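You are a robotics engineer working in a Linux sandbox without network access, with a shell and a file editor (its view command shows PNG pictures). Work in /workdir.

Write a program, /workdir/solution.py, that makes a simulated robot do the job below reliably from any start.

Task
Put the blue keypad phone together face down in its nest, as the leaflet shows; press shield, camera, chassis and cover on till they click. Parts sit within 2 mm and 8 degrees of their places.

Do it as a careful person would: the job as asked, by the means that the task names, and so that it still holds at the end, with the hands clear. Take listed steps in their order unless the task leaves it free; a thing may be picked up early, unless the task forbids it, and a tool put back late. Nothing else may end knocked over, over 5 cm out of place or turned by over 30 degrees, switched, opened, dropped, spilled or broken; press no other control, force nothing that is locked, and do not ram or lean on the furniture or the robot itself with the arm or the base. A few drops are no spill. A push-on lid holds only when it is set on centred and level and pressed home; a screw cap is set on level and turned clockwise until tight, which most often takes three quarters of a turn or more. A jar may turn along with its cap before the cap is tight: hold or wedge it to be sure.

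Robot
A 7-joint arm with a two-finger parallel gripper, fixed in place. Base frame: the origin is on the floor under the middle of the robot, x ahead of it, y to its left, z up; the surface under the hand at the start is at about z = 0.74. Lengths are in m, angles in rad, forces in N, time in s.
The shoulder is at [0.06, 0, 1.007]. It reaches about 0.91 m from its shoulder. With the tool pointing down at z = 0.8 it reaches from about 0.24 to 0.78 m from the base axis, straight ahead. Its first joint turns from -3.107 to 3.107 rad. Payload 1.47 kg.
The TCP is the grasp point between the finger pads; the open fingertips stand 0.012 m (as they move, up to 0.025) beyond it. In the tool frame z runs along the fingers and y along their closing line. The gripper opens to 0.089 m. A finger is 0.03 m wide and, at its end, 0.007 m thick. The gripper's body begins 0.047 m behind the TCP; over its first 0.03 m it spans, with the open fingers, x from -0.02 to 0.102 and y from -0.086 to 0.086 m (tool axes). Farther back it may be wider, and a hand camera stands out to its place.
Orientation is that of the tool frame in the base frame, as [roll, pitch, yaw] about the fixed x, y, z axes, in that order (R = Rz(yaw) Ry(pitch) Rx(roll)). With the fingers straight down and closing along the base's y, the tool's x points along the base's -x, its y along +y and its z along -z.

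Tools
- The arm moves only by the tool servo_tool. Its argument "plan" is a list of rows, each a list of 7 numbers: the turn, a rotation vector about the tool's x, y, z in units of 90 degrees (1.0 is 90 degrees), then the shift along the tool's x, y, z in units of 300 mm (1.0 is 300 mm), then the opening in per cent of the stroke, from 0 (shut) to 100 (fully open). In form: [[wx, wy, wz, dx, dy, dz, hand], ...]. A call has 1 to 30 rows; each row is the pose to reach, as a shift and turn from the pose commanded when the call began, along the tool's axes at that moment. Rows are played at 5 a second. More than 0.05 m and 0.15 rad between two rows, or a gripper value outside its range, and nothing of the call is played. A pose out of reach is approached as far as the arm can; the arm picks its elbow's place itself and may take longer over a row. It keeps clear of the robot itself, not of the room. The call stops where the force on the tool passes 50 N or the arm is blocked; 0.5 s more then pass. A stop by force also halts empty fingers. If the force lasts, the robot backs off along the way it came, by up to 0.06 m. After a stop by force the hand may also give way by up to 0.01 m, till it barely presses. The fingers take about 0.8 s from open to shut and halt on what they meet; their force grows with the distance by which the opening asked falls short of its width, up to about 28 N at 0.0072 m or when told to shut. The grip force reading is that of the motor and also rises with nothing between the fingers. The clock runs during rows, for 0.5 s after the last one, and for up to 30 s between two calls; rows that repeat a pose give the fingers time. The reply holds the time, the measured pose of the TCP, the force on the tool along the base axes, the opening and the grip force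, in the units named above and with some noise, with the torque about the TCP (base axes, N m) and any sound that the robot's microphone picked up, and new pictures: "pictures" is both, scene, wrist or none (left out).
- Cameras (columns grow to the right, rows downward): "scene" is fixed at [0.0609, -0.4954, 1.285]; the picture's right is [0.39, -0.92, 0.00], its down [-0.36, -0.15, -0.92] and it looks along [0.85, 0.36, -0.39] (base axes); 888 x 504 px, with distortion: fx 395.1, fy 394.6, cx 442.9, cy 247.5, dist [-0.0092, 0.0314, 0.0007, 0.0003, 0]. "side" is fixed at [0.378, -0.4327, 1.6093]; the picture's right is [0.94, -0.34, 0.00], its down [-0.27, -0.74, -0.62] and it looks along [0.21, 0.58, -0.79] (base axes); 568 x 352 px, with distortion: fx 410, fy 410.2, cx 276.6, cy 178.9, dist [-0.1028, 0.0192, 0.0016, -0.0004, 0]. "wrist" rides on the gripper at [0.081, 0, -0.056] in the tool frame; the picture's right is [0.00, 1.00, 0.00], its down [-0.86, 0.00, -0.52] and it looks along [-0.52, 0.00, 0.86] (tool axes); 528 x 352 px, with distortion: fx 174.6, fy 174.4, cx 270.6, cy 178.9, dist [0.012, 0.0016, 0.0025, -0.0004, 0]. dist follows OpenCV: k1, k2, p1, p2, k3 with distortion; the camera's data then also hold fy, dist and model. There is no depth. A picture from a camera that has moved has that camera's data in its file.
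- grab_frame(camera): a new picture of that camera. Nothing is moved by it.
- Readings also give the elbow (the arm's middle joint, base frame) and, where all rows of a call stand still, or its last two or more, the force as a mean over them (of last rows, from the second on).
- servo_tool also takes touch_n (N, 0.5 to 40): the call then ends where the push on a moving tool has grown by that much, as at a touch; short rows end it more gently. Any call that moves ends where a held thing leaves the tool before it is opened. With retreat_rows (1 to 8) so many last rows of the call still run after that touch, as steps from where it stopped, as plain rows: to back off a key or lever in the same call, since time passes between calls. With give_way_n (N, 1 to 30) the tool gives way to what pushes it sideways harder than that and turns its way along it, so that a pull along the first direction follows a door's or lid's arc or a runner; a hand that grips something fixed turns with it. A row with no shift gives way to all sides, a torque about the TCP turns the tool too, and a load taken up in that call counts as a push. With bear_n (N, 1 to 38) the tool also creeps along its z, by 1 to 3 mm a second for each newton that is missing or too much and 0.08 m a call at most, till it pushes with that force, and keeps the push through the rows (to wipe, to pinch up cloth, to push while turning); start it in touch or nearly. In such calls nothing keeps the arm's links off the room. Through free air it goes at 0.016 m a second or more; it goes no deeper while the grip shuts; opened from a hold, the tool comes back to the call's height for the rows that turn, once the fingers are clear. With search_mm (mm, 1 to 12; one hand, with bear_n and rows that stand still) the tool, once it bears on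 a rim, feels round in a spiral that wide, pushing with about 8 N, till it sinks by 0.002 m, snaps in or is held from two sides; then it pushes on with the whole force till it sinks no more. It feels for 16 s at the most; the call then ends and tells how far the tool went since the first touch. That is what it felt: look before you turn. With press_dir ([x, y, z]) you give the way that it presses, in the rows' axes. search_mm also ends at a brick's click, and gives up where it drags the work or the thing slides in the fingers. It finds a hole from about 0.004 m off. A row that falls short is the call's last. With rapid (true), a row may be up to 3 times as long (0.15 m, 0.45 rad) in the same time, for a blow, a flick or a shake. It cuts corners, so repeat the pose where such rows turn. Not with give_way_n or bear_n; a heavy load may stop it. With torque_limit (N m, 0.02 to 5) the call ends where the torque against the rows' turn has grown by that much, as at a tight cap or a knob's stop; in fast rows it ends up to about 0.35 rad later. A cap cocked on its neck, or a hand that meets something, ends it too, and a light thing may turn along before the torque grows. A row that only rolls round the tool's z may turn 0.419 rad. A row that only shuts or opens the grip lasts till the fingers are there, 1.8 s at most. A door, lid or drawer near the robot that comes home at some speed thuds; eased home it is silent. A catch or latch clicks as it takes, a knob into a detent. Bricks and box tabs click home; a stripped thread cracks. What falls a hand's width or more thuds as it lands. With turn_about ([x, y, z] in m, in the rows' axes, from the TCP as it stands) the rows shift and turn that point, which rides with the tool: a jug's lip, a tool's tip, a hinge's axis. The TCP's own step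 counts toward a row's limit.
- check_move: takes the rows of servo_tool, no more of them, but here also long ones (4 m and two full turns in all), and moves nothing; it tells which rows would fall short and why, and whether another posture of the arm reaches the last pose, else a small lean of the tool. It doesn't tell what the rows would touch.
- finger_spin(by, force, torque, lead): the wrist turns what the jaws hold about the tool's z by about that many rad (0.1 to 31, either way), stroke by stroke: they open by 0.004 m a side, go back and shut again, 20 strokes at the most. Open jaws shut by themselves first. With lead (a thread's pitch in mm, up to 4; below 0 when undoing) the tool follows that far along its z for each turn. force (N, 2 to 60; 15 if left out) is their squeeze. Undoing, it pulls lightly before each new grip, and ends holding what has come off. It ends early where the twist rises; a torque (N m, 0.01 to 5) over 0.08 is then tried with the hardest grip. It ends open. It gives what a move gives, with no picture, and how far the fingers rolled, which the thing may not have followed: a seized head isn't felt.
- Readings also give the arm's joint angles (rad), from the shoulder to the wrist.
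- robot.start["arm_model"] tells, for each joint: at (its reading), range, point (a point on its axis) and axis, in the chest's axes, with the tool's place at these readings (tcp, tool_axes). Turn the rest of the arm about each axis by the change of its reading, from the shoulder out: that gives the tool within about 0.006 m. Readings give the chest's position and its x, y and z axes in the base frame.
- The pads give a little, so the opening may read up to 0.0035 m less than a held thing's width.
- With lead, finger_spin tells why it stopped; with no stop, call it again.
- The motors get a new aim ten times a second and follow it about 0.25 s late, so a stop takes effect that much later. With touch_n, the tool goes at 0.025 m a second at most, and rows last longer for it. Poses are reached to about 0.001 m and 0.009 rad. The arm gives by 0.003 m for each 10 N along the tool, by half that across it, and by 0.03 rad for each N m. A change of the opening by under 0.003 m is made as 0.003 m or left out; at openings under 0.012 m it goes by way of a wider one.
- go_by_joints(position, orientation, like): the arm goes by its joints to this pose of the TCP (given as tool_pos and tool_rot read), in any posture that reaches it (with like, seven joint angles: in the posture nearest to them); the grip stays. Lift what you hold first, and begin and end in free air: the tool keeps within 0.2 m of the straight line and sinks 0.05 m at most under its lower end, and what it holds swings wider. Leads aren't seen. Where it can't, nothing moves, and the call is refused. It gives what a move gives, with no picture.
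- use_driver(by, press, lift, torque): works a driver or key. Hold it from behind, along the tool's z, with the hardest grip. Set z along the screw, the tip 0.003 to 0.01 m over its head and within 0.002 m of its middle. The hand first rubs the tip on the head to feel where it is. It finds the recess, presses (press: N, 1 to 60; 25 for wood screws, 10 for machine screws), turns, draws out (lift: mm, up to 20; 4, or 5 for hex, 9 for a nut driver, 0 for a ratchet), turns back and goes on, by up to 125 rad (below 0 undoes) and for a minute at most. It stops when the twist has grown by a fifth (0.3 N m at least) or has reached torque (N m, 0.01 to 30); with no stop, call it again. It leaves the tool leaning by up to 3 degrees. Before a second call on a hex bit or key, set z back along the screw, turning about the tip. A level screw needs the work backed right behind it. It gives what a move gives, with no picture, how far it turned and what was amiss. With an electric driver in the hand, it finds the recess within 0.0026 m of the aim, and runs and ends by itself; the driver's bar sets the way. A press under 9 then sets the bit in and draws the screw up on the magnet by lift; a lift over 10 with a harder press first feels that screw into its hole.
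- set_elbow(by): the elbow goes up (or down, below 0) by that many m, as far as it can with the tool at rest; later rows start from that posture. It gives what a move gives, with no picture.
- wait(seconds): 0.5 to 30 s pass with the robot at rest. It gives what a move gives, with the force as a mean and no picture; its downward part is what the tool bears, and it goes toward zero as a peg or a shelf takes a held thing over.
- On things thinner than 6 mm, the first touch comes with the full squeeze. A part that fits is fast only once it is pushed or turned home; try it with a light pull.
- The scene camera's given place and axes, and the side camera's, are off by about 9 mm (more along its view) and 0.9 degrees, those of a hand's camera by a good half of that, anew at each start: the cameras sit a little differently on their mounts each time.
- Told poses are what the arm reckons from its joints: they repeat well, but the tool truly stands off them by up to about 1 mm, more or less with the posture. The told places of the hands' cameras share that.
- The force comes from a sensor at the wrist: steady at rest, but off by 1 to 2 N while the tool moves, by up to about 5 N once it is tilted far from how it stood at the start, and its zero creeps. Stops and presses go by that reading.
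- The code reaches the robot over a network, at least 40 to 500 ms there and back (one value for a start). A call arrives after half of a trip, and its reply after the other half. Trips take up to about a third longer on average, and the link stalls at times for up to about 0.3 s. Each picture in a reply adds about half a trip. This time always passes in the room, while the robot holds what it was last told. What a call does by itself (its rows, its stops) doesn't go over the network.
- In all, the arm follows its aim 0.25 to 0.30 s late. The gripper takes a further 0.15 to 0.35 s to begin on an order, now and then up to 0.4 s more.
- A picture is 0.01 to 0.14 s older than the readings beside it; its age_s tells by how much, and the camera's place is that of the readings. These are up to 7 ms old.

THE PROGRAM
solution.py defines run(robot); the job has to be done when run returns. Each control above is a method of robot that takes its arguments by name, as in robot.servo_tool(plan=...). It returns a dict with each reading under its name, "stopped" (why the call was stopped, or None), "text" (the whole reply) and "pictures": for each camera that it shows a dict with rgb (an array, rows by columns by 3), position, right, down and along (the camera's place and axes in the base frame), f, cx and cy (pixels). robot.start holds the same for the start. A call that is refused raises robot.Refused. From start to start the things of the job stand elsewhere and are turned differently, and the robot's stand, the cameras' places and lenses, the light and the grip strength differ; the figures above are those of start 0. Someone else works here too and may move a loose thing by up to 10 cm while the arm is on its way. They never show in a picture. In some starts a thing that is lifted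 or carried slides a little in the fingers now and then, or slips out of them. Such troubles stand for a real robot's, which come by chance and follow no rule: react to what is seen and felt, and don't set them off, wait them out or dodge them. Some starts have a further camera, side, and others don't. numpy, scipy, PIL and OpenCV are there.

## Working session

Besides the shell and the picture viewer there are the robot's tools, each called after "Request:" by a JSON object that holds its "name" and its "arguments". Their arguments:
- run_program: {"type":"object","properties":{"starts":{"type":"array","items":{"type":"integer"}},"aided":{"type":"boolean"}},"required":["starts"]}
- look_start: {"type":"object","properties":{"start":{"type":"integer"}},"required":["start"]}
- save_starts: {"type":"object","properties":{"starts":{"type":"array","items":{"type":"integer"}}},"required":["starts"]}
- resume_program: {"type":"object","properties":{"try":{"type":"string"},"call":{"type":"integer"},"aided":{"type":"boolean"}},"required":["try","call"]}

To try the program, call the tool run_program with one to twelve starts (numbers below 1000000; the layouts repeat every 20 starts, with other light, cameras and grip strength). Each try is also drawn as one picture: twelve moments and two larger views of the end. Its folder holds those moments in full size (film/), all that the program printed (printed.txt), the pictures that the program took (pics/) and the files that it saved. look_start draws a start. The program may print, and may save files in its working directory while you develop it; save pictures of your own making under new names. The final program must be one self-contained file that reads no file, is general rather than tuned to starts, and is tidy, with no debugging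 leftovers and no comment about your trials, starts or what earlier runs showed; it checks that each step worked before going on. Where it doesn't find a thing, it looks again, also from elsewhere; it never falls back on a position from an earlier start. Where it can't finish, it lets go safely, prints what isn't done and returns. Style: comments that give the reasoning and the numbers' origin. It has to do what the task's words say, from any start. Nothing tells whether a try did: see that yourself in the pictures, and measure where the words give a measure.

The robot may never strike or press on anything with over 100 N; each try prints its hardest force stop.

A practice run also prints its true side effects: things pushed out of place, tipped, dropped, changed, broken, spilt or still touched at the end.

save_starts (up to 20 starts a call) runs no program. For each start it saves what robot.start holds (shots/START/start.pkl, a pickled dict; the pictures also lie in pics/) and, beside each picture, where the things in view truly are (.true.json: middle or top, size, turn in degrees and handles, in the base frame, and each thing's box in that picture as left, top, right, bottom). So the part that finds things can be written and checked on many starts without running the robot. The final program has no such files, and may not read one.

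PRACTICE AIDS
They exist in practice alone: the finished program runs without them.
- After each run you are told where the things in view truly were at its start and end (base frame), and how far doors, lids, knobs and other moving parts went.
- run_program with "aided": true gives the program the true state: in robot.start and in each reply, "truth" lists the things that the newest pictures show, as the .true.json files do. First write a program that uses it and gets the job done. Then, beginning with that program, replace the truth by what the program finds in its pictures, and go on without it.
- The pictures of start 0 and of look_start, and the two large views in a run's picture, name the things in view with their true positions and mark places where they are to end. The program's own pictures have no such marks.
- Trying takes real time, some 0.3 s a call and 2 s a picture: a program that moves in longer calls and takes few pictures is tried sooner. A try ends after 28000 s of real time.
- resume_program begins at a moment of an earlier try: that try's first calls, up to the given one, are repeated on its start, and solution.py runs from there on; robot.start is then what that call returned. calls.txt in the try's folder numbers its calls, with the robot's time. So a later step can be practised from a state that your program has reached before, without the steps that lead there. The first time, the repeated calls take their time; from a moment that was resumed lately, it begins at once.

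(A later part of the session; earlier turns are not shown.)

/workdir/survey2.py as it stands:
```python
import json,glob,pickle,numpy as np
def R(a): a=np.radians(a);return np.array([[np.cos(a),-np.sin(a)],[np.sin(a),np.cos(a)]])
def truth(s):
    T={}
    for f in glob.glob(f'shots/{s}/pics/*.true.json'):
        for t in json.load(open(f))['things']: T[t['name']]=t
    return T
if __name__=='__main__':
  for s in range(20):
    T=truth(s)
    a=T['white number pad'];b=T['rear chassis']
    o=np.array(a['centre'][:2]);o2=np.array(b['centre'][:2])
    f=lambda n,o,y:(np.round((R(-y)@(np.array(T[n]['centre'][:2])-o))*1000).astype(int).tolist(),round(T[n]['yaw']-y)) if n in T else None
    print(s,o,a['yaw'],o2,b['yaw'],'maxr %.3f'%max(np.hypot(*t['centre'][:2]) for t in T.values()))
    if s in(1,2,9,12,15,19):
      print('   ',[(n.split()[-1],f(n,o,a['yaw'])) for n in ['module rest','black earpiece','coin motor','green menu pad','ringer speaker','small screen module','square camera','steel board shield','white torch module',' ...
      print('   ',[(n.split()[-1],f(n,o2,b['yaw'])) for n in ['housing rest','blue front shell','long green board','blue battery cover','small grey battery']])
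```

```bash
cd /workdir && cat src/f_job.py z_dev.py build.py
```

```text
# ---------------------------------------------------------------------------------------------
# The parts in the leaflet's order, and how to hold them
# ---------------------------------------------------------------------------------------------

Q = np.pi / 2

# size: width, length and height.      seat: its place in its carrier's frame, clicked home.
# turn, shift: the hand's heading off the part's y, and its offset that way, which keep the fingers
#     off what already sits round the seat.
# tips: the fingertips' height over the part's foot. The pads end 1.5 mm short of the tips, so the
#     tips go about 3.5 mm down the part's side.
# rim, deck: how high over the seat its fence stands, and what lies under the fingers there.
# pat: where shut fingers meet this part and no other.
Part = namedtuple('Part', 'size carrier seat turn shift tips rim deck pat')
PARTS = {
    'shell':      Part((54, 120, 5.8), 'nest', (0, 0, 0), 0, 0, 0.3, 3.6, 0, (0, 25, 1.2)),
    'menu pad':   Part((42, 15, 4), 'shell', (0, -5.5, 0), 0, 0, 0.3, 1.2, 5.8, (0, 0, 3.9)),
    'number pad': Part((42, 39, 4), 'shell', (0, -33, 0), 0, 0, 0.3, 1.2, 5.8, (0, 0, 3.9)),
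    'earpiece':   Part((16, 7, 3), 'shell', (0, 51.3, 1.2), 0, -10, -0.6, 1.5, 1.5, (0, -2.5, 2.7)),
    'screen':     Part((41, 41, 3), 'shell', (0, 25, 1.2), 0, 0, -0.6, 1.5, 4.6, (0, 0, 2.7)),
    'board':      Part((48, 114, 1), 'shell', (0, 0, 4.2), 0, 0, -2.3, 1.6, 1.6, (0, -27, 1)),
    'camera':     Part((9, 9, 5), 'board', (0, 47.3, 1), 0, -8, 1.0, 1.4, 1.4, (0, 0, 4.2)),
    'shield':     Part((30, 16, 3), 'board', (0, 27.2, 1), 0, 0, -0.4, 1.4, 1.4, (0, 0, 3)),
    'motor':      Part((10, 10, 4), 'board', (-15.1, 47.3, 1), -Q, -7, 0.4, 1.4, 3, (-10, 0, 3.9)),
    'torch':      Part((10, 8, 5), 'board', (15.1, 47.3, 1), Q, -7, 0.8, 1.4, 3, (10, 0, 4.2)),
    'SIM':        Part((25, 15, 1), 'board', (0, -9, 1), 0, 0, -2.3, 1.5, 1.5, (0, 0, 1.3)),
    'speaker':    Part((22, 15, 4), 'board', (0, -46.3, 1), 0, 0, 0.4, 1.4, 1.4, (0, 0, 4.1)),
    'chassis':    Part((54, 120, 7.5), 'shell', (0, 0, 3.6), 0, 0, 1.8, 4, 0, (0, 0, 7.5)),
    'battery':    Part((34, 50, 5), 'chassis', (0, -9.2, 4.9), 0, 0, 1.3, 2.7, 2.7, (0, 0, 5)),
    'cover':      Part((54, 120, 6), 'chassis', (0, 0, 5.4), 0, 0, 2.0, 4.5, 0, (0, 0, 6)),
}
PUSH_FITS = ('camera', 'shield', 'chassis', 'cover')
PROUD = 1.1             # a push fit stands this much higher till it has clicked
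SQUEEZE = 3.5           # asking for this much under a part's width grips it with about 18 N
NEST_FLOOR = 754.0      # roughly, 14 mm over the table; it is then felt
REST, ON_MAT, ON_TABLE = -1.0, -11.0, -14.0     # where a loose part can lie, from the nest's floor

Grip = namedtuple('Grip', 'tool width')         # the tool's pose in the part's frame; the opening


class Unfinished(Exception):
    """The job can't be brought to its end."""


def is_long(name):
    return PARTS[name].size[1] > 100


def grip_on(name, lean, shift, skew=0.0):
    """A grip across the part. A leaning finger dips only its near corner, the toe; that goes 4 mm
    past the point to be held."""
    part = PARTS[name]
    heading = Q + part.turn + skew
    toe = 4.0 if lean else FINGER
    width = part.size[1 if part.turn else 0] / np.cos(skew) + 2 * toe * abs(np.tan(skew))
    held = pose(*(shift * unit(Q + part.turn)), part.tips)
    return Grip(held @ hand(heading, lean) @ pose(FINGER - toe, 0, -tip(width)), width)


def spread_for(name, spread):
    """The motor is round: pictures tell nothing of its turn."""
    return spread[:5] + (1e-4,) if name == 'motor' else spread


# ---------------------------------------------------------------------------------------------
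# The job
# ---------------------------------------------------------------------------------------------

class Assembly:
    def __init__(self, robot):
        self.arm = Arm(robot)
        self.nest = None
        self.placed = {}        # poses of what sits in the nest
        self.spots = {}         # where each loose part was last seen
        self.back = 125.0       # how far behind the nest's middle the table is known to be free

    # --- getting about

    def travel(self, T, opening=None, **options):
        """To T, crossing with the fingertips 7 mm over the finished phone, the highest thing here."""
        A, height = self.arm.aim, (self.nest[2, 3] if self.nest is not None else NEST_FLOOR) + 24
        stops = [raised(P, height) for P in (A, T) if raised(P, height)[2, 3] > P[2, 3] + 1]
        if np.linalg.norm(A[:2, 3] - T[:2, 3]) < 8:
            stops = []
        self.arm.go(*stops, T, opening=opening, **options)

    def over(self, point, H, height):
        """The tool, turned like H, with its camera straight over `point` and its tips `height` up."""
        T = H.copy()
        T[:2, 3] = point[:2] - (T[:3, :3] @ (self.arm.mount @ self.arm.mount_error)[:3, 3])[:2]
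        T[2, 3] = point[2]
        return raised(T, point[2] + height)

    def roomy(self, T):
        """The camera's housing must clear the leaflet, which leans back by 25 degrees."""
        housing = box((self.arm.mount[0, 3] + 25,), (-20, 20), (-47,))
        x, y, z = apply(inv(self.nest) @ T, housing).T
        return (y < self.back + 0.47 * (z - ON_TABLE)).all() and (x > -405).all()

    def top_view(self, name, T, grip, opening=None, width=0.0):
        """A picture from straight over a part, or over its seat. Taking both alike cancels most of
        what error is left in the camera's place. The lens sees only 14 degrees ahead of straight
        down, so it goes toward a long part's far end."""
        H = T @ grip.tool
        ahead = max(0, PARTS[name].size[1] / 2 - 18) * unit(yaw_of(H))
        self.travel(self.over(T[:3, 3] + (*ahead, 0), H, 26), opening)
        return self.arm.look(width)

    # --- the nest

    def find_nest(self):
        """Looks ahead and to both sides from close by the robot, where there is surely room."""
        arm = self.arm
        for k, heading in enumerate((0.4, 1.1, -0.3, 1.8, -1.0)):
            T = pose(400, 60, 1020) @ hand(heading, 0.75)
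            if k == 0:
                arm.go_by_joints(T)
            arm.go(T, opening=STROKE)
            view = arm.look(margin=6)
            around = pose(*(SHOULDER[:2] + 500 * unit(heading)), NEST_FLOOR)
            fits = [fit([view], NEST, T, TABLE) for _, T in search(view, NEST, TABLE, around, 500)]
            best = max(fits, key=lambda f: f.score * f.seen, default=None)
            log('nest?', heading, best and (best.score, best.seen, best.pose))
            if best and best.score * best.seen > 0.55:
                T = best.pose
                return T if T[:2, 1] @ unit(bearing(T)) > 0 else T @ pose(yaw=np.pi)
        raise Unfinished('the nest is not in sight')

    def calibrate(self, nest):
        """The hand camera sits several mm off its told place. Five looks at the nest from all sides
        and a touch on its floor give that error and the nest's pose together."""
        arm = self.arm
        views, fits = [], []
        for turn, lean, height, ahead in [(0, 0.3, 85, 15), (1.4, 0, 45, 15), (-1.4, 0, 45, 15),
                                          (0, 0.45, 36, 0), (0, 0, 35, 60)]:
            heading = yaw_of(nest) + Q + turn
            self.travel(self.over(nest[:3, 3] + (*(ahead * unit(heading)), 0), hand(heading, lean), height))
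            view = arm.look(margin=6)
            (_, guess), = search(view, NEST, TABLE, nest, 40, 0.15, 1)
            f = fit([view], NEST, guess, TABLE, spread=LEVEL, coarse=4)
            f = fit([view], NEST, f.pose, TABLE, spread=FREE, coarse=0)
            log('cal', f.score, f.seen, f.pose)
            if not views:
                nest = pose(*f.pose[:2, 3], NEST_FLOOR, yaw_of(f.pose))
            views.append(view)
            fits.append(f)
        self.travel(above(nest, tip(0) + 10) @ hand(Q), opening=0)
        arm.grip(0)
        floor = arm.sound_height(20)
        if floor is None:
            raise Unfinished('no floor is felt in the nest')
        arm.go(above(arm.aim, 20))
        sights = [inv(view.camera) @ f.pose for view, f in zip(views, fits)]
        spread = np.diag([0.1, 0.1, 0.1, 5e-4, 5e-4, 5e-4]) ** 2
        weights = [np.linalg.cholesky(inv(inv(f.info) + spread)).T for f in fits]

        def misses(p):
            T = pose(p[6], p[7], floor, p[8])
            return np.concatenate([W @ untwist(inv(view.told @ twist(p[:6]) @ sight) @ T)
                                   for view, sight, W in zip(views, sights, weights)])

        p = least_squares(misses, [0] * 6 + [*nest[:2, 3], yaw_of(nest)], loss='soft_l1', f_scale=2,
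                          x_scale=[1, 1, 1, 0.01, 0.01, 0.01, 1, 1, 0.01]).x
        arm.mount_error = twist(p[:6])
        self.nest = pose(p[6], p[7], floor, p[8])
        log('X', p[:3], np.degrees(p[3:6]), 'nest', self.nest, 'res', np.array([np.linalg.norm(D(view.told @ twist(p[:6]) @ sight, self.nest)[:3]) for view, sight in zip(views, sights)]))

    # --- finding parts

    def look_round(self, points):
        """Pictures from over the given points of the nest's frame."""
        views = []
        for x, y in points:
            self.travel(self.over(apply(self.nest, (x, y, 0)), self.nest @ hand(Q, 0.3), 42), STROKE)
            views.append(self.arm.look())
        return views

    def survey(self):
        """Finds the parts on their rests left and right of the nest. The leaflet stands at least
        70 mm behind the last row of them."""
        views = self.look_round([(-215, 40), (-215, -90), (215, -90), (215, 40)])
        for name in PARTS:
            found = []
            for view in views:
                yaw = yaw_of(self.nest) + (Q if name == 'cover' else 0)
                around = pose(*view.camera[:2, 3], self.nest[2, 3] + REST, yaw)
                found += search(view, DRAWINGS[name], MAT, around, 170, 0 if name == 'motor' else 0.5)
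            found.sort(key=lambda c: -c[0])
            self.spots[name] = [T for _, T in found[:4]]
            log('survey', name, [(round(s, 2), apply(inv(self.nest), T[:3, 3])[:2].round()) for s, T in found[:3]], truth(name))
        rows = [apply(inv(self.nest), self.spots[name][0][:3, 3])[1]
                for name in ('number pad', 'screen', 'battery', 'cover')]
        self.back = max(self.back, max(rows) + 70)

    def scene(self, name, T):
        """The ground's colour at T, and the other things there."""
        if np.linalg.norm(T[:2, 3] - self.nest[:2, 3]) > 100:
            return MAT, []
        return TABLE, [(NEST, self.nest)] + [(DRAWINGS[n], P) for n, P in self.placed.items() if n != name]

    def locate(self, name):
        solids = DRAWINGS[name]
        for T in self.spots[name]:
            grip = self.plan_grip(name, T) or grip_on(name, 0.3, 0)
            view = self.top_view(name, T, grip, min(STROKE, grip.width + 12))
            (s, T), = search(view, solids, MAT, T, 25, 0 if name == 'motor' else 0.3, 1)
            f = fit([view], solids, T, MAT, spread=spread_for(name, FLAT), coarse=4)
            log('==', name, s, f.score, f.seen, f.pose, truth(name))
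            show(f'{name}_a', [view], [(solids, f.pose)])
            if f.score > 0.45:
                return f.pose, view
        raise Unfinished(f'the {name} is not in sight')

    # --- picking and placing

    def seat(self, name):
        carrier = PARTS[name].carrier
        return self.placed.get(carrier, self.nest) @ pose(*PARTS[name].seat)

    def plan_grip(self, name, T, skews=(0.0,)):
        """The most upright and central grip that the arm reaches both at T and at the seat."""
        part = PARTS[name]
        options = []
        for lean in (0, 0.15, 0.25, 0.35, 0.45, 0.55):
            shifts = (0, -10, -20) if is_long(name) else (0,) if lean else (part.shift, -10)
            options += [(lean + abs(shift) / 150 + abs(skew), lean, shift, skew)
                        for shift in shifts for skew in skews]
        for _, lean, shift, skew in sorted(options):
            grip = grip_on(name, lean, shift, skew)
            if all(reachable(P @ grip.tool) and self.roomy(P @ grip.tool) for P in (T, self.seat(name))):
                log('grip', name, lean, shift, skew)
                return grip
        return None

    def close_on(self, name, T, grip, top):
        """Brings the open fingers round the part, if a second look shows it still there."""
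        arm, solids = self.arm, DRAWINGS[name]
        self.travel(above(T @ grip.tool, 12), min(STROKE, grip.width + 12), step=12)
        slant = arm.look()
        f = fit([top, slant], solids, T, MAT, spread=spread_for(name, LEVEL), coarse=1.5)
        log('  located', f.score, D(T, f.pose), truth(name))
        show(f'{name}_b', [slant], [(solids, f.pose)])
        if f.score < 0.35 or np.linalg.norm(f.pose[:3, 3] - T[:3, 3]) > 3:
            raise Hitch(f'the {name} is not where it was')
        arm.go(above(T @ grip.tool, 4), step=8)
        arm.go(T @ grip.tool, step=2, touch_n=3)
        arm.land(T @ grip.tool, 0.45, 5)

    def swing(self, name, T, top):
        """A long part that lies across the arm's way is out of reach for a square grip. Taken
        askew, it is turned on its rails till it points at the robot."""
        arm = self.arm
        off = wrap(bearing(T) - yaw_of(T) - Q, np.pi)
        grip = self.plan_grip(name, T, np.sign(off) * np.arange(0.1, 0.65, 0.1))
        if grip is None:
            raise Unfinished(f'the {name} is out of reach')
        self.close_on(name, T, grip, top)
        arm.grip(PARTS[name].size[0] - SQUEEZE)
        log('  skew grip', np.degrees(off), arm.opening, arm.reply['grip_force'], arm.force)
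        f = fit([arm.look()], DRAWINGS[name], T, MAT, coarse=4)
        turned = np.arcsin(min(1, PARTS[name].size[0] / arm.opening))
        log('  after closing', f.score, D(T, f.pose), truth(name))
        turn = np.sign(off) * max(0.15, abs(off) - 0.6)
        G = inv(T) @ arm.aim
        arm.play([above(T, 1) @ pose(yaw=t * turn) @ G for t in np.linspace(0, 1, 14)] + [T @ pose(yaw=turn) @ G])
        arm.grip(STROKE)
        arm.go(above(arm.aim, 15), step=5)
        view = arm.look()
        (s, T), = search(view, DRAWINGS[name], MAT, T @ pose(yaw=turn), 30, 0.8, 1)
        log('  swung', s, T, truth(name))
        self.spots[name] = [T]

    def pick(self, name, T, grip, top):
        """Takes the part. Gives its pose in the tool's frame, and how the camera sees it there."""
        arm, part, solids = self.arm, PARTS[name], DRAWINGS[name]
        self.close_on(name, T, grip, top)
        arm.grip(grip.width - SQUEEZE)
        log('  gripped', arm.opening, arm.reply['grip_force'], arm.force, arm.miss(T @ grip.tool, 50))
        if not arm.holds():
            raise Hitch(f'the {name} got away')
        view = arm.look(grip.width, 0.5)
        # The pads centre the part and square it; along them it stays where it lay.
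        x, _, z, _, pitch, _ = untwist(inv(T @ grip.tool) @ view.tool)
        held = inv(grip.tool @ twist([x, 0, z, 0, pitch, 0]))
        f = fit([view], solids, view.tool @ held, MAT, spread=spread_for(name, FLAT), coarse=0)
        log('  in grip', f.score, D(view.tool @ held, f.pose), truth(name), view.tool @ held)
        show(f'{name}_c', [view], [(solids, f.pose)])
        arm.go(above(arm.aim, 8), step=3)
        return held, inv(view.tool) @ f.pose

    def refit(self, carrier, views):
        """Follows the phone, which shifts in its nest: first as a whole, then the carrier alone."""
        if carrier == 'nest':
            return
        shell = self.placed['shell']
        whole = [s._replace(outlines=[apply(inv(shell) @ P, np.c_[o, 0 * o[:, 0]])[:, :2] for o in s.outlines],
                            z0=s.z0 + P[2, 3] - shell[2, 3], z1=s.z1 + P[2, 3] - shell[2, 3])
                 for n, P in self.placed.items() for s in DRAWINGS[n]]
        f = fit(views, whole, shell, TABLE, [(NEST, self.nest)], spread=(1, 1, 0.01, 1e-4, 1e-4, 0.01), coarse=1.5)
        log('  whole', f.score, f.seen, D(shell, f.pose))
        self.placed = {n: f.pose @ inv(shell) @ P for n, P in self.placed.items()}
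        T = self.placed[carrier]
        f = fit(views, DRAWINGS[carrier], T, *self.scene(carrier, T), spread=(0.4, 0.4, 0.01, 1e-4, 1e-4, 0.004), coarse=0)
        log('  carrier', f.score, f.seen, D(T, f.pose), 'in nest', D(self.nest, f.pose)[[0, 1, 5]])
        self.placed = {n: f.pose @ inv(T) @ P if carrier in (n, PARTS[n].carrier) else P for n, P in self.placed.items()}

    def place(self, name, grip, held, sight):
        arm, part, solids = self.arm, PARTS[name], DRAWINGS[name]
        view = self.top_view(name, self.seat(name), grip, width=grip.width)
        if not arm.holds():
            raise Hitch(f'the {name} slipped out')
        T = view.tool @ sight
        f = fit([view], solids, T, *self.scene(name, T), spread=spread_for(name, (3, 3, 0.01, 1e-4, 1e-4, 0.1)), coarse=1.5)
        log('  carried', f.score, D(T, f.pose), arm.opening, arm.reply['grip_force'], truth(name), view.tool @ held)
        show(f'{name}_d', [view], [(solids, f.pose)])
        view.hide(f.pose, corners_of(solids))
        self.refit(part.carrier, [view])
        goal = self.seat(name) @ inv(held)
        toe = apply(inv(held), box((-FINGER, FINGER), (0,), (tip(grip.width),)))[:, 2].min()
        lift = max(part.rim, part.deck - toe) + 0.7
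        lever = max(part.size) / 2
        self.travel(above(goal, lift + 4), step=20)
        ok = arm.land(above(goal, lift), 0.2, lever)
        log('  hover', ok, arm.miss(goal, lever), arm.force)
        if not arm.holds():
            raise Hitch(f'the {name} slipped out')
        if part.deck == 0:
            arm.feel(lift + 2, step=0.8)
            log('  touch', arm.miss(goal, lever), arm.force)
        v2 = arm.look(grip.width, 0.5)
        log('  before release', truth(name), v2.tool @ held)
        show(f'{name}_e', [v2], [(solids, v2.tool @ sight)])
        arm.grip(grip.width + 5)
        arm.go(above(arm.aim, 8), step=3)

    # --- seating

    def inspect(self, name, grip):
        """Where the part lies, seen from its seat."""
        solids = DRAWINGS[name]
        lift = pose(z=PROUD if name in PUSH_FITS else 0)
        view = self.top_view(name, self.seat(name), grip)
        T = self.seat(name) @ lift
        f = fit([view], solids, T, *self.scene(name, T), spread=spread_for(name, FLAT), coarse=2.5)
        show(f'{name}_f', [view], [(solids, f.pose)])
        log('  RESULT', f.score, D(T, f.pose)[[0, 1, 5]], truth(name))
        return f.pose

    def pat(self, name, T):
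        """Sets the fingertips on the part at T; gives how much higher it stands than when home."""
        arm = self.arm
        opening = 38 if name == 'chassis' else 0
        P = T @ pose(*PARTS[name].pat) @ pose(z=tip(opening)) @ hand(Q if name in ('camera', 'chassis') else 0)
        self.travel(above(P, 9), opening)
        arm.grip(opening)
        arm.land(above(P, 4), 0.5, 1)
        height = arm.sound_height(10)
        if height is None:
            raise Hitch(f'the {name} is not felt in its seat')
        return height - self.seat(name)[2, 3] - PARTS[name].pat[2]

    def press(self, name):
        """Presses harder step by step till the click. The arm gives outward under load and would
        drag the part, so each step also eases off the sideways force."""
        arm = self.arm
        heard, z, last = arm.clicks, arm.tool[2, 3], 3
        for force in (8, 13, 18, 23, 28, 33, 38):
            side = 0.15 * arm.force[:2] - 0.07 * (force - last) * unit(bearing(arm.aim))
            arm.play([pose(*(side * k / 3)) @ arm.aim for k in (1, 2, 3, 3)], bear_n=force)
            last = force
            log('  press', force, arm.tool[2, 3] - z, arm.force)
            if arm.clicks > heard:
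                break
        arm.aim = arm.tool
        arm.go(above(arm.aim, 5), step=3)
        return arm.clicks > heard

    def install(self, name):
        T, top = self.locate(name)
        grip = self.plan_grip(name, T)
        while grip is None:
            self.swing(name, T, top)
            T, top = self.locate(name)
            grip = self.plan_grip(name, T)
        self.place(name, grip, *self.pick(name, T, grip, top))
        T = self.inspect(name, grip)
        log('  PAT', self.pat(name, T), self.arm.force)
        if name in PUSH_FITS:
            log('  CLICK', self.press(name))
            log('  PAT', self.pat(name, T), self.arm.force)
        self.arm.go(above(self.arm.aim, 10), step=4)
        self.placed[name] = pose(*T[:2, 3], self.seat(name)[2, 3], yaw_of(T))
        if name == 'shield':
            self.spots['motor'] = [pose(*P[:3, 3], yaw_of(self.spots['shield'][0])) for P in self.spots['motor']]

    def run(self):
        self.calibrate(self.find_nest())
        self.survey()
        for name in PARTS:
            self.install(name)


def run(robot):
    job = Assembly(robot)
    try:
        job.run()
    except (Unfinished, Hitch) as why:
        print('Not done:', why)
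        job.arm.aim = job.arm.tool
        job.arm.go(above(job.arm.aim, 60), opening=STROKE)
        job.arm.look()
import pickle
np.set_printoptions(linewidth=250,suppress=True,precision=2,legacy='1.25')
def fmt(a):
    if isinstance(a,np.ndarray) and a.shape==(4,4):
        return '[%.2f %.2f %.2f %.2f°]'%(*a[:3,3],np.degrees(yaw_of(a)))
    if isinstance(a,(float,np.floating)): return '%.2f'%a
    if isinstance(a,tuple): return '('+' '.join(map(fmt,a))+')'
    return str(a)
NC=[0]
LOGF=open('log.txt','w')
def log(*a): print('#%d'%NC[0],*map(fmt,a),file=LOGF,flush=True)
def D(A,B): return untwist(inv(A)@B)*[1,1,1,57.3,57.3,57.3]
NAMES={'shell':'blue front shell','number pad':'white number pad','menu pad':'green menu pad','screen':'small screen module','earpiece':'black earpiece','board':'long green board','camera':'square camera','shield':'steel board shield','motor':'coin motor','torch':'white torch module','SIM':'yellow sim card','speaker':'ringer speaker','chassis':'rear chassis','battery':'small grey battery','cover':'blue battery cover'}
TRUTH={}
def truth(n):
    t=TRUTH.get(NAMES[n])
    return '' if t is None else 'TRUE %s yaw %s tilt %s z %s'%([round(1000*c) for c in t['centre'][:2]],t.get('yaw'),t.get('tilt'),[round(1000*c) for c in t.get('foot_top_z',[])])
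def sounds(r):
    return [l for l in r['text'].split('\n') if not l.split(':')[0] in ('time','tool_pos','tool_rot','contact_force','moment','opening','grip_force','joint angles','elbow','chest position','chest axes','mean force',"joints allow a turn about the tool's z of",'truth') and len(l)<300]
def show(tag,views,things):
    ims=[]
    for v in views:
        uv=v.project(things[0][1],corners_of(things[0][0]));h,w=v.clear.shape
        u0,v0=np.clip(uv.min(0)-22,0,(w,h)).astype(int);u1,v1=np.clip(uv.max(0)+22,0,(w,h)).astype(int)
        if min(u1-u0,v1-v0)<8: continue
        fine,_=draw(v,things,(u0,v0,u1,v1))
        im=cv2.resize(v.rgb[v0:v1,u0:u1],None,fx=FINE,fy=FINE,interpolation=cv2.INTER_CUBIC)
        im=(255*np.clip(im/255*1.2,0,1)**0.65).astype(np.uint8)[:,:,::-1].copy()
        e=(fine!=np.roll(fine,1,0))|(fine!=np.roll(fine,1,1));im[e]=im[e]//2+np.array((127,0,127),np.uint8)
        c=cv2.resize(v.clear[v0:v1,u0:u1],None,fx=FINE,fy=FINE,interpolation=cv2.INTER_NEAREST);im[(c!=np.roll(c,1,0))|(c!=np.roll(c,1,1))]=(0,255,255)
        ims.append(im)
    for k,im in enumerate(ims): cv2.imwrite('ov_%03d_%s%d.jpg'%(NC[0],tag.replace(' ','-'),k),im,[1,92])
_read=Arm.read
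def read(self,reply):
    _read(self,reply)
    if reply['stopped'] and 'as was asked' not in str(reply['stopped']): log('STOP',reply['stopped'])
Arm.read=read
VIEWS=[]
_look=Arm.look
def look(self,*a,**k):
    v=_look(self,*a,**k)
    VIEWS.append(dict(call=NC[0],pic=LAST[0],tool=v.tool,X=self.mount_error,opening=self.opening,args=(a,k),mount=self.mount))
    return v
Arm.look=look
LAST=[None]
class Spy:
    def __init__(s,r): s._r=r; s.start=r.start; s.Refused=r.Refused
    def __getattr__(s,n):
        f=getattr(s._r,n)
        def g(**k):
            NC[0]+=1; o=f(**k)
            if n=='grab_frame': LAST[0]=o['pictures'][k['camera']]
            if n!='grab_frame' and [l for l in sounds(o) if not l.startswith('stopped')]: log('   TEXT',[l for l in sounds(o) if not l.startswith('stopped')])
            for t in o.get('truth') or []: TRUTH[t['name']]=t
            return o
        return g
_run=run
def run(robot):
    try: _run(Spy(robot))
    finally: pickle.dump(VIEWS,open('views.pkl','wb'))
import glob,sys
fs=sorted(glob.glob('/workdir/src/[a-y]_*.py'))
fs+=['/workdir/'+a for a in sys.argv[1:]]
open('/workdir/solution.py','w').write('\n'.join(open(f).read().rstrip('\n')+'\n' for f in fs))
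compile(open('/workdir/solution.py').read(),'s','exec');print('built',fs)
```

```bash
cd /workdir && python build.py z_dev.py && cat dev2.py t6.py && ls runs | tail -5
```

```text
built ['/workdir/src/a_head.py', '/workdir/src/b_shapes.py', '/workdir/src/c_parts.py', '/workdir/src/d_vision.py', '/workdir/src/e_arm.py', '/workdir/src/f_job.py', '/workdir/z_dev.py']
import pickle,glob,sys,time,types
for f in sorted(glob.glob('/workdir/src/[a-y]_*.py')): exec(open(f).read())
from mont import mont
np.set_printoptions(linewidth=200,suppress=True,precision=2,legacy='1.25')
def P(a): return '[%.2f %.2f %.2f %.2f°]'%(*a[:3,3],np.degrees(yaw_of(a)))
def D(A,B): return untwist(inv(A)@B)*[1,1,1,57.3,57.3,57.3]
_c={}
def recs(run):
    if run not in _c: _c[run]={r['call']:r for r in pickle.load(open(glob.glob(f'/workdir/runs/{run}*/views.pkl')[0],'rb'))}
    return _c[run]
def V(run,call,X=None,**kw):
    r=recs(run)[call]
    a=Arm.__new__(Arm); a.robot=types.SimpleNamespace(grab_frame=lambda camera:{'pictures':{'wrist':r['pic']}})
    a.mount=r['mount'];a.mount_error=r['X'] if X is None else X;a.opening=r['opening'];a.tool=r['tool']
    return a.look(*r['args'][0],**{**r['args'][1],**kw})
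def overlay(v,things,m=22,z=4,gain=1.2,full=False):
    uv=v.project(things[0][1],corners_of(things[0][0]));h,w=v.clear.shape
    u0,v0=np.clip(uv.min(0)-m,0,(w,h)).astype(int);u1,v1=np.clip(uv.max(0)+m,0,(w,h)).astype(int)
    if full: u0,v0,u1,v1=0,0,w,h
    fine,_=draw(v,things,(u0,v0,u1,v1))
    im=cv2.resize(v.rgb[v0:v1,u0:u1],None,fx=FINE,fy=FINE,interpolation=cv2.INTER_CUBIC)
    im=(255*np.clip(im/255*gain,0,1)**0.65).astype(np.uint8)[:,:,::-1].copy()
    e=(fine!=np.roll(fine,1,0))|(fine!=np.roll(fine,1,1));im[e]=im[e]//2+np.array((127,0,127),np.uint8)
    c=cv2.resize(v.clear[v0:v1,u0:u1],None,fx=FINE,fy=FINE,interpolation=cv2.INTER_NEAREST);im[(c!=np.roll(c,1,0))|(c!=np.roll(c,1,1))]=(0,255,255)
    return im if z==FINE else cv2.resize(im,None,fx=z/FINE,fy=z/FINE,interpolation=cv2.INTER_AREA)
def gridded(v,T,size,scale=0.15,step=10,gain=1.2,gam=0.6):
    w,h=(int(round(s/scale)) for s in size)
    tp=np.array([[scale,0,-scale*(w-1)/2],[0,-scale,scale*(h-1)/2],[0,0,0],[0,0,1]])
    H=v.K@(inv(v.camera)@T)[:3]@tp
    im=cv2.warpPerspective(v.rgb,H,(w,h),flags=cv2.INTER_CUBIC|cv2.WARP_INVERSE_MAP)
    im=np.clip(255*np.clip(im/255*gain,0,1)**gam,0,255).astype(np.uint8)[:,:,::-1].copy()
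    if step:
      for x in np.arange(-200,200,step):
        for y in np.arange(-200,200,step):
            u,vv=int(round((w-1)/2+x/scale)),int(round((h-1)/2-y/scale))
            if 0<=u<w and 0<=vv<h: cv2.drawMarker(im,(u,vv),(255,0,255) if x or y else (0,255,255),cv2.MARKER_CROSS,5 if x and y else 11)
    return im
def row(ims,out='/tmp/m.png',maxw=1800):
    rows=[[]];x=0
    for i in ims:
        if x+i.shape[1]>maxw and rows[-1]: rows.append([]);x=0
        rows[-1].append(i);x+=i.shape[1]+4
    R=[]
    for r in rows:
        H=max(i.shape[0] for i in r);R.append(np.hstack([cv2.copyMakeBorder(i,0,H-i.shape[0]+4,0,4,0) for i in r]))
    W=max(r.shape[1] for r in R)
    cv2.imwrite(out,np.vstack([cv2.copyMakeBorder(r,0,0,0,W-r.shape[1],0) for r in R]))
def tag(im,t): 
    im=im.copy();cv2.putText(im,t,(3,14),0,0.5,(0,0,0),3);cv2.putText(im,t,(3,14),0,0.5,(0,255,0),1);return im
from dev2 import *
import dev2
from survey2 import truth as TR
import z_names
N=pickle.load(open('nests.pkl','rb'))
got=[]
dev2.log=lambda *a: got.append(a)
for s in range(20):
    Tr=TR(s);j=Assembly.__new__(Assembly);j.nest=above(N[s],1);j.placed={};j.arm=types.SimpleNamespace(mount=pose(86))
    Ts={n:pose(*(np.array(Tr[f]['centre'][:2])*1000),753,np.radians(Tr[f]['yaw'])) for n,f in z_names.NAMES.items() if f in Tr}
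    j.back=max(125,70+max(apply(inv(j.nest),Ts[n][:3,3])[1] for n in ('number pad','screen','battery','cover') if n in Ts))
    out=[]
    for n,T in Ts.items():
        g=j.plan_grip(n,T)
        if g is None:
            off=wrap(bearing(T)-yaw_of(T)-Q,np.pi);g=j.plan_grip(n,T,np.sign(off)*np.arange(.1,.65,.1))
            out.append(('SWING',n,g and np.round(got[-1][2:],2).tolist(),g and round(g.width)))
            g=j.plan_grip(n,T@pose(yaw=np.sign(off)*max(.15,abs(off)-.6)));out.append(g and got[-1][2:4])
        elif got[-1][2:4]!=(0,PARTS[n].shift): out.append((n,*got[-1][2:4]))
    print(s,round(j.back),out)
008_start14
009_start14
010_start14
011_start14
012_start14
```

Request:
{"name": "run_program", "arguments": {"starts": [14,1], "aided": true}}

```text
start 14: the program ran to its end; ended at 971 s after 518 calls; force stops 0; side effects: none; picture: runs/013_start14/film.png
truly, at the start (base frame, m): blue front shell middle [0.52, 0.151, 0.756], turned -100.0 degrees; white number pad middle [0.686, -0.174, 0.755], turned -74.0 degrees; green menu pad middle [0.523, -0.149, 0.755], turned -74.0 degrees; long green board middle [0.551, 0.324, 0.754], turned -100.0 degrees; small screen module middle [0.665, -0.102, 0.754], turned -74.0 degrees; black earpiece middle [0.592, -0.126, 0.754], turned -74.0 degrees; white torch module middle [0.622, -0.228, 0.755], turned -74.0 degrees; coin motor middle [0.636, -0.277, 0.755], turned -74.0 degrees; ringer speaker middle [0.544, -0.221, 0.755], turned -74.0 degrees; yellow sim card middle [0.564, -0.29, 0.753], turned -74.0 degrees; small grey battery middle [0.652, 0.136, 0.756], turned -100.0 degrees; steel board shield middle [0.708, -0.248, 0.755], turned -74.0 degrees; square camera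 middle [0.607, -0.177, 0.755], turned -74.0 degrees; rear chassis middle [0.535, 0.238, 0.757], turned -100.0 degrees; blue battery cover middle [0.675, 0.264, 0.756], turned -10.0 degrees; housing rest middle [0.59, 0.228, 0.746], turned -100.0 degrees
truly, at the end (base frame, m): blue front shell middle [0.639, -0.003, 0.757], turned -90.0 degrees; white number pad middle [0.606, -0.003, 0.756], turned -90.0 degrees; green menu pad middle [0.634, -0.003, 0.756], turned -90.0 degrees; long green board middle [0.639, -0.003, 0.76], turned -90.0 degrees; small screen module middle [0.664, -0.003, 0.757], turned -90.0 degrees; black earpiece middle [0.691, -0.004, 0.757], turned -90.0 degrees; white torch module middle [0.686, -0.018, 0.762], turned -91.0 degrees; coin motor middle [0.687, 0.011, 0.761], turned -89.0 degrees; ringer speaker middle [0.593, -0.003, 0.762], turned -90.0 degrees; yellow sim card middle [0.63, -0.003, 0.76], turned -90.0 degrees; small grey battery middle [0.63, -0.003, 0.765], turned -90.0 degrees; steel board shield middle [0.666, -0.004, 0.761], turned -90.0 degrees; square camera middle [0.686, -0.004, 0.762], turned -90.0 degrees; rear chassis middle [0.639, -0.003, 0.761], turned -90.0 degrees; blue battery cover middle [0.639, -0.003, 0.766], turned -90.0 degrees; module rest middle [0.619, -0.199, 0.746], turned -74.0 degrees

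start 1: the program ran to its end; ended at 717 s after 417 calls; force stops 0; side effects: none; picture: runs/013_start1/film.png
truly, at the start (base frame, m): blue front shell middle [0.33, 0.544, 0.756], turned -52.0 degrees; white number pad middle [0.716, 0.377, 0.755], turned -52.0 degrees; green menu pad middle [0.554, 0.341, 0.755], turned -52.0 degrees; long green board middle [0.221, 0.682, 0.754], turned -52.0 degrees; small screen module middle [0.67, 0.437, 0.754], turned -52.0 degrees; black earpiece middle [0.61, 0.388, 0.754], turned -52.0 degrees; white torch module middle [0.675, 0.304, 0.755], turned -52.0 degrees; coin motor middle [0.707, 0.263, 0.755], turned -52.0 degrees; ringer speaker middle [0.6, 0.282, 0.755], turned -52.0 degrees; yellow sim card middle [0.644, 0.225, 0.753], turned -52.0 degrees; small grey battery middle [0.429, 0.633, 0.756], turned -52.0 degrees; steel board shield middle [0.763, 0.316, 0.755], turned -52.0 degrees; square camera middle [0.643, 0.346, 0.755], turned -52.0 degrees; rear chassis middle [0.275, 0.613, 0.757], turned -52.0 degrees; blue battery cover middle [0.348, 0.735, 0.756], turned 38.0 degrees; housing rest middle [0.318, 0.647, 0.746], turned -52.0 degrees
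truly, at the end (base frame, m): blue front shell middle [0.489, 0.485, 0.757], turned -45.0 degrees; white number pad middle [0.466, 0.461, 0.756], turned -45.0 degrees; green menu pad middle [0.485, 0.481, 0.756], turned -45.0 degrees; long green board middle [0.489, 0.485, 0.76], turned -45.0 degrees; small screen module middle [0.506, 0.503, 0.757], turned -45.0 degrees; black earpiece middle [0.525, 0.522, 0.757], turned -44.0 degrees; white torch module middle [0.533, 0.508, 0.762], turned -45.0 degrees; coin motor middle [0.512, 0.529, 0.761], turned -52.0 degrees; ringer speaker middle [0.457, 0.453, 0.762], turned -45.0 degrees; yellow sim card middle [0.482, 0.478, 0.761], turned -40.0 degrees; small grey battery middle [0.429, 0.633, 0.756], turned -52.0 degrees; steel board shield middle [0.508, 0.504, 0.761], turned -46.0 degrees; square camera middle [0.522, 0.519, 0.762], turned -45.0 degrees; rear chassis middle [0.489, 0.485, 0.761], turned -45.0 degrees; blue battery cover middle [0.348, 0.735, 0.756], turned 38.0 degrees; module rest middle [0.662, 0.329, 0.746], turned -52.0 degrees
Not done: stopped in row 2: the held thing left the tool; the commanded pose is now the measured one
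```

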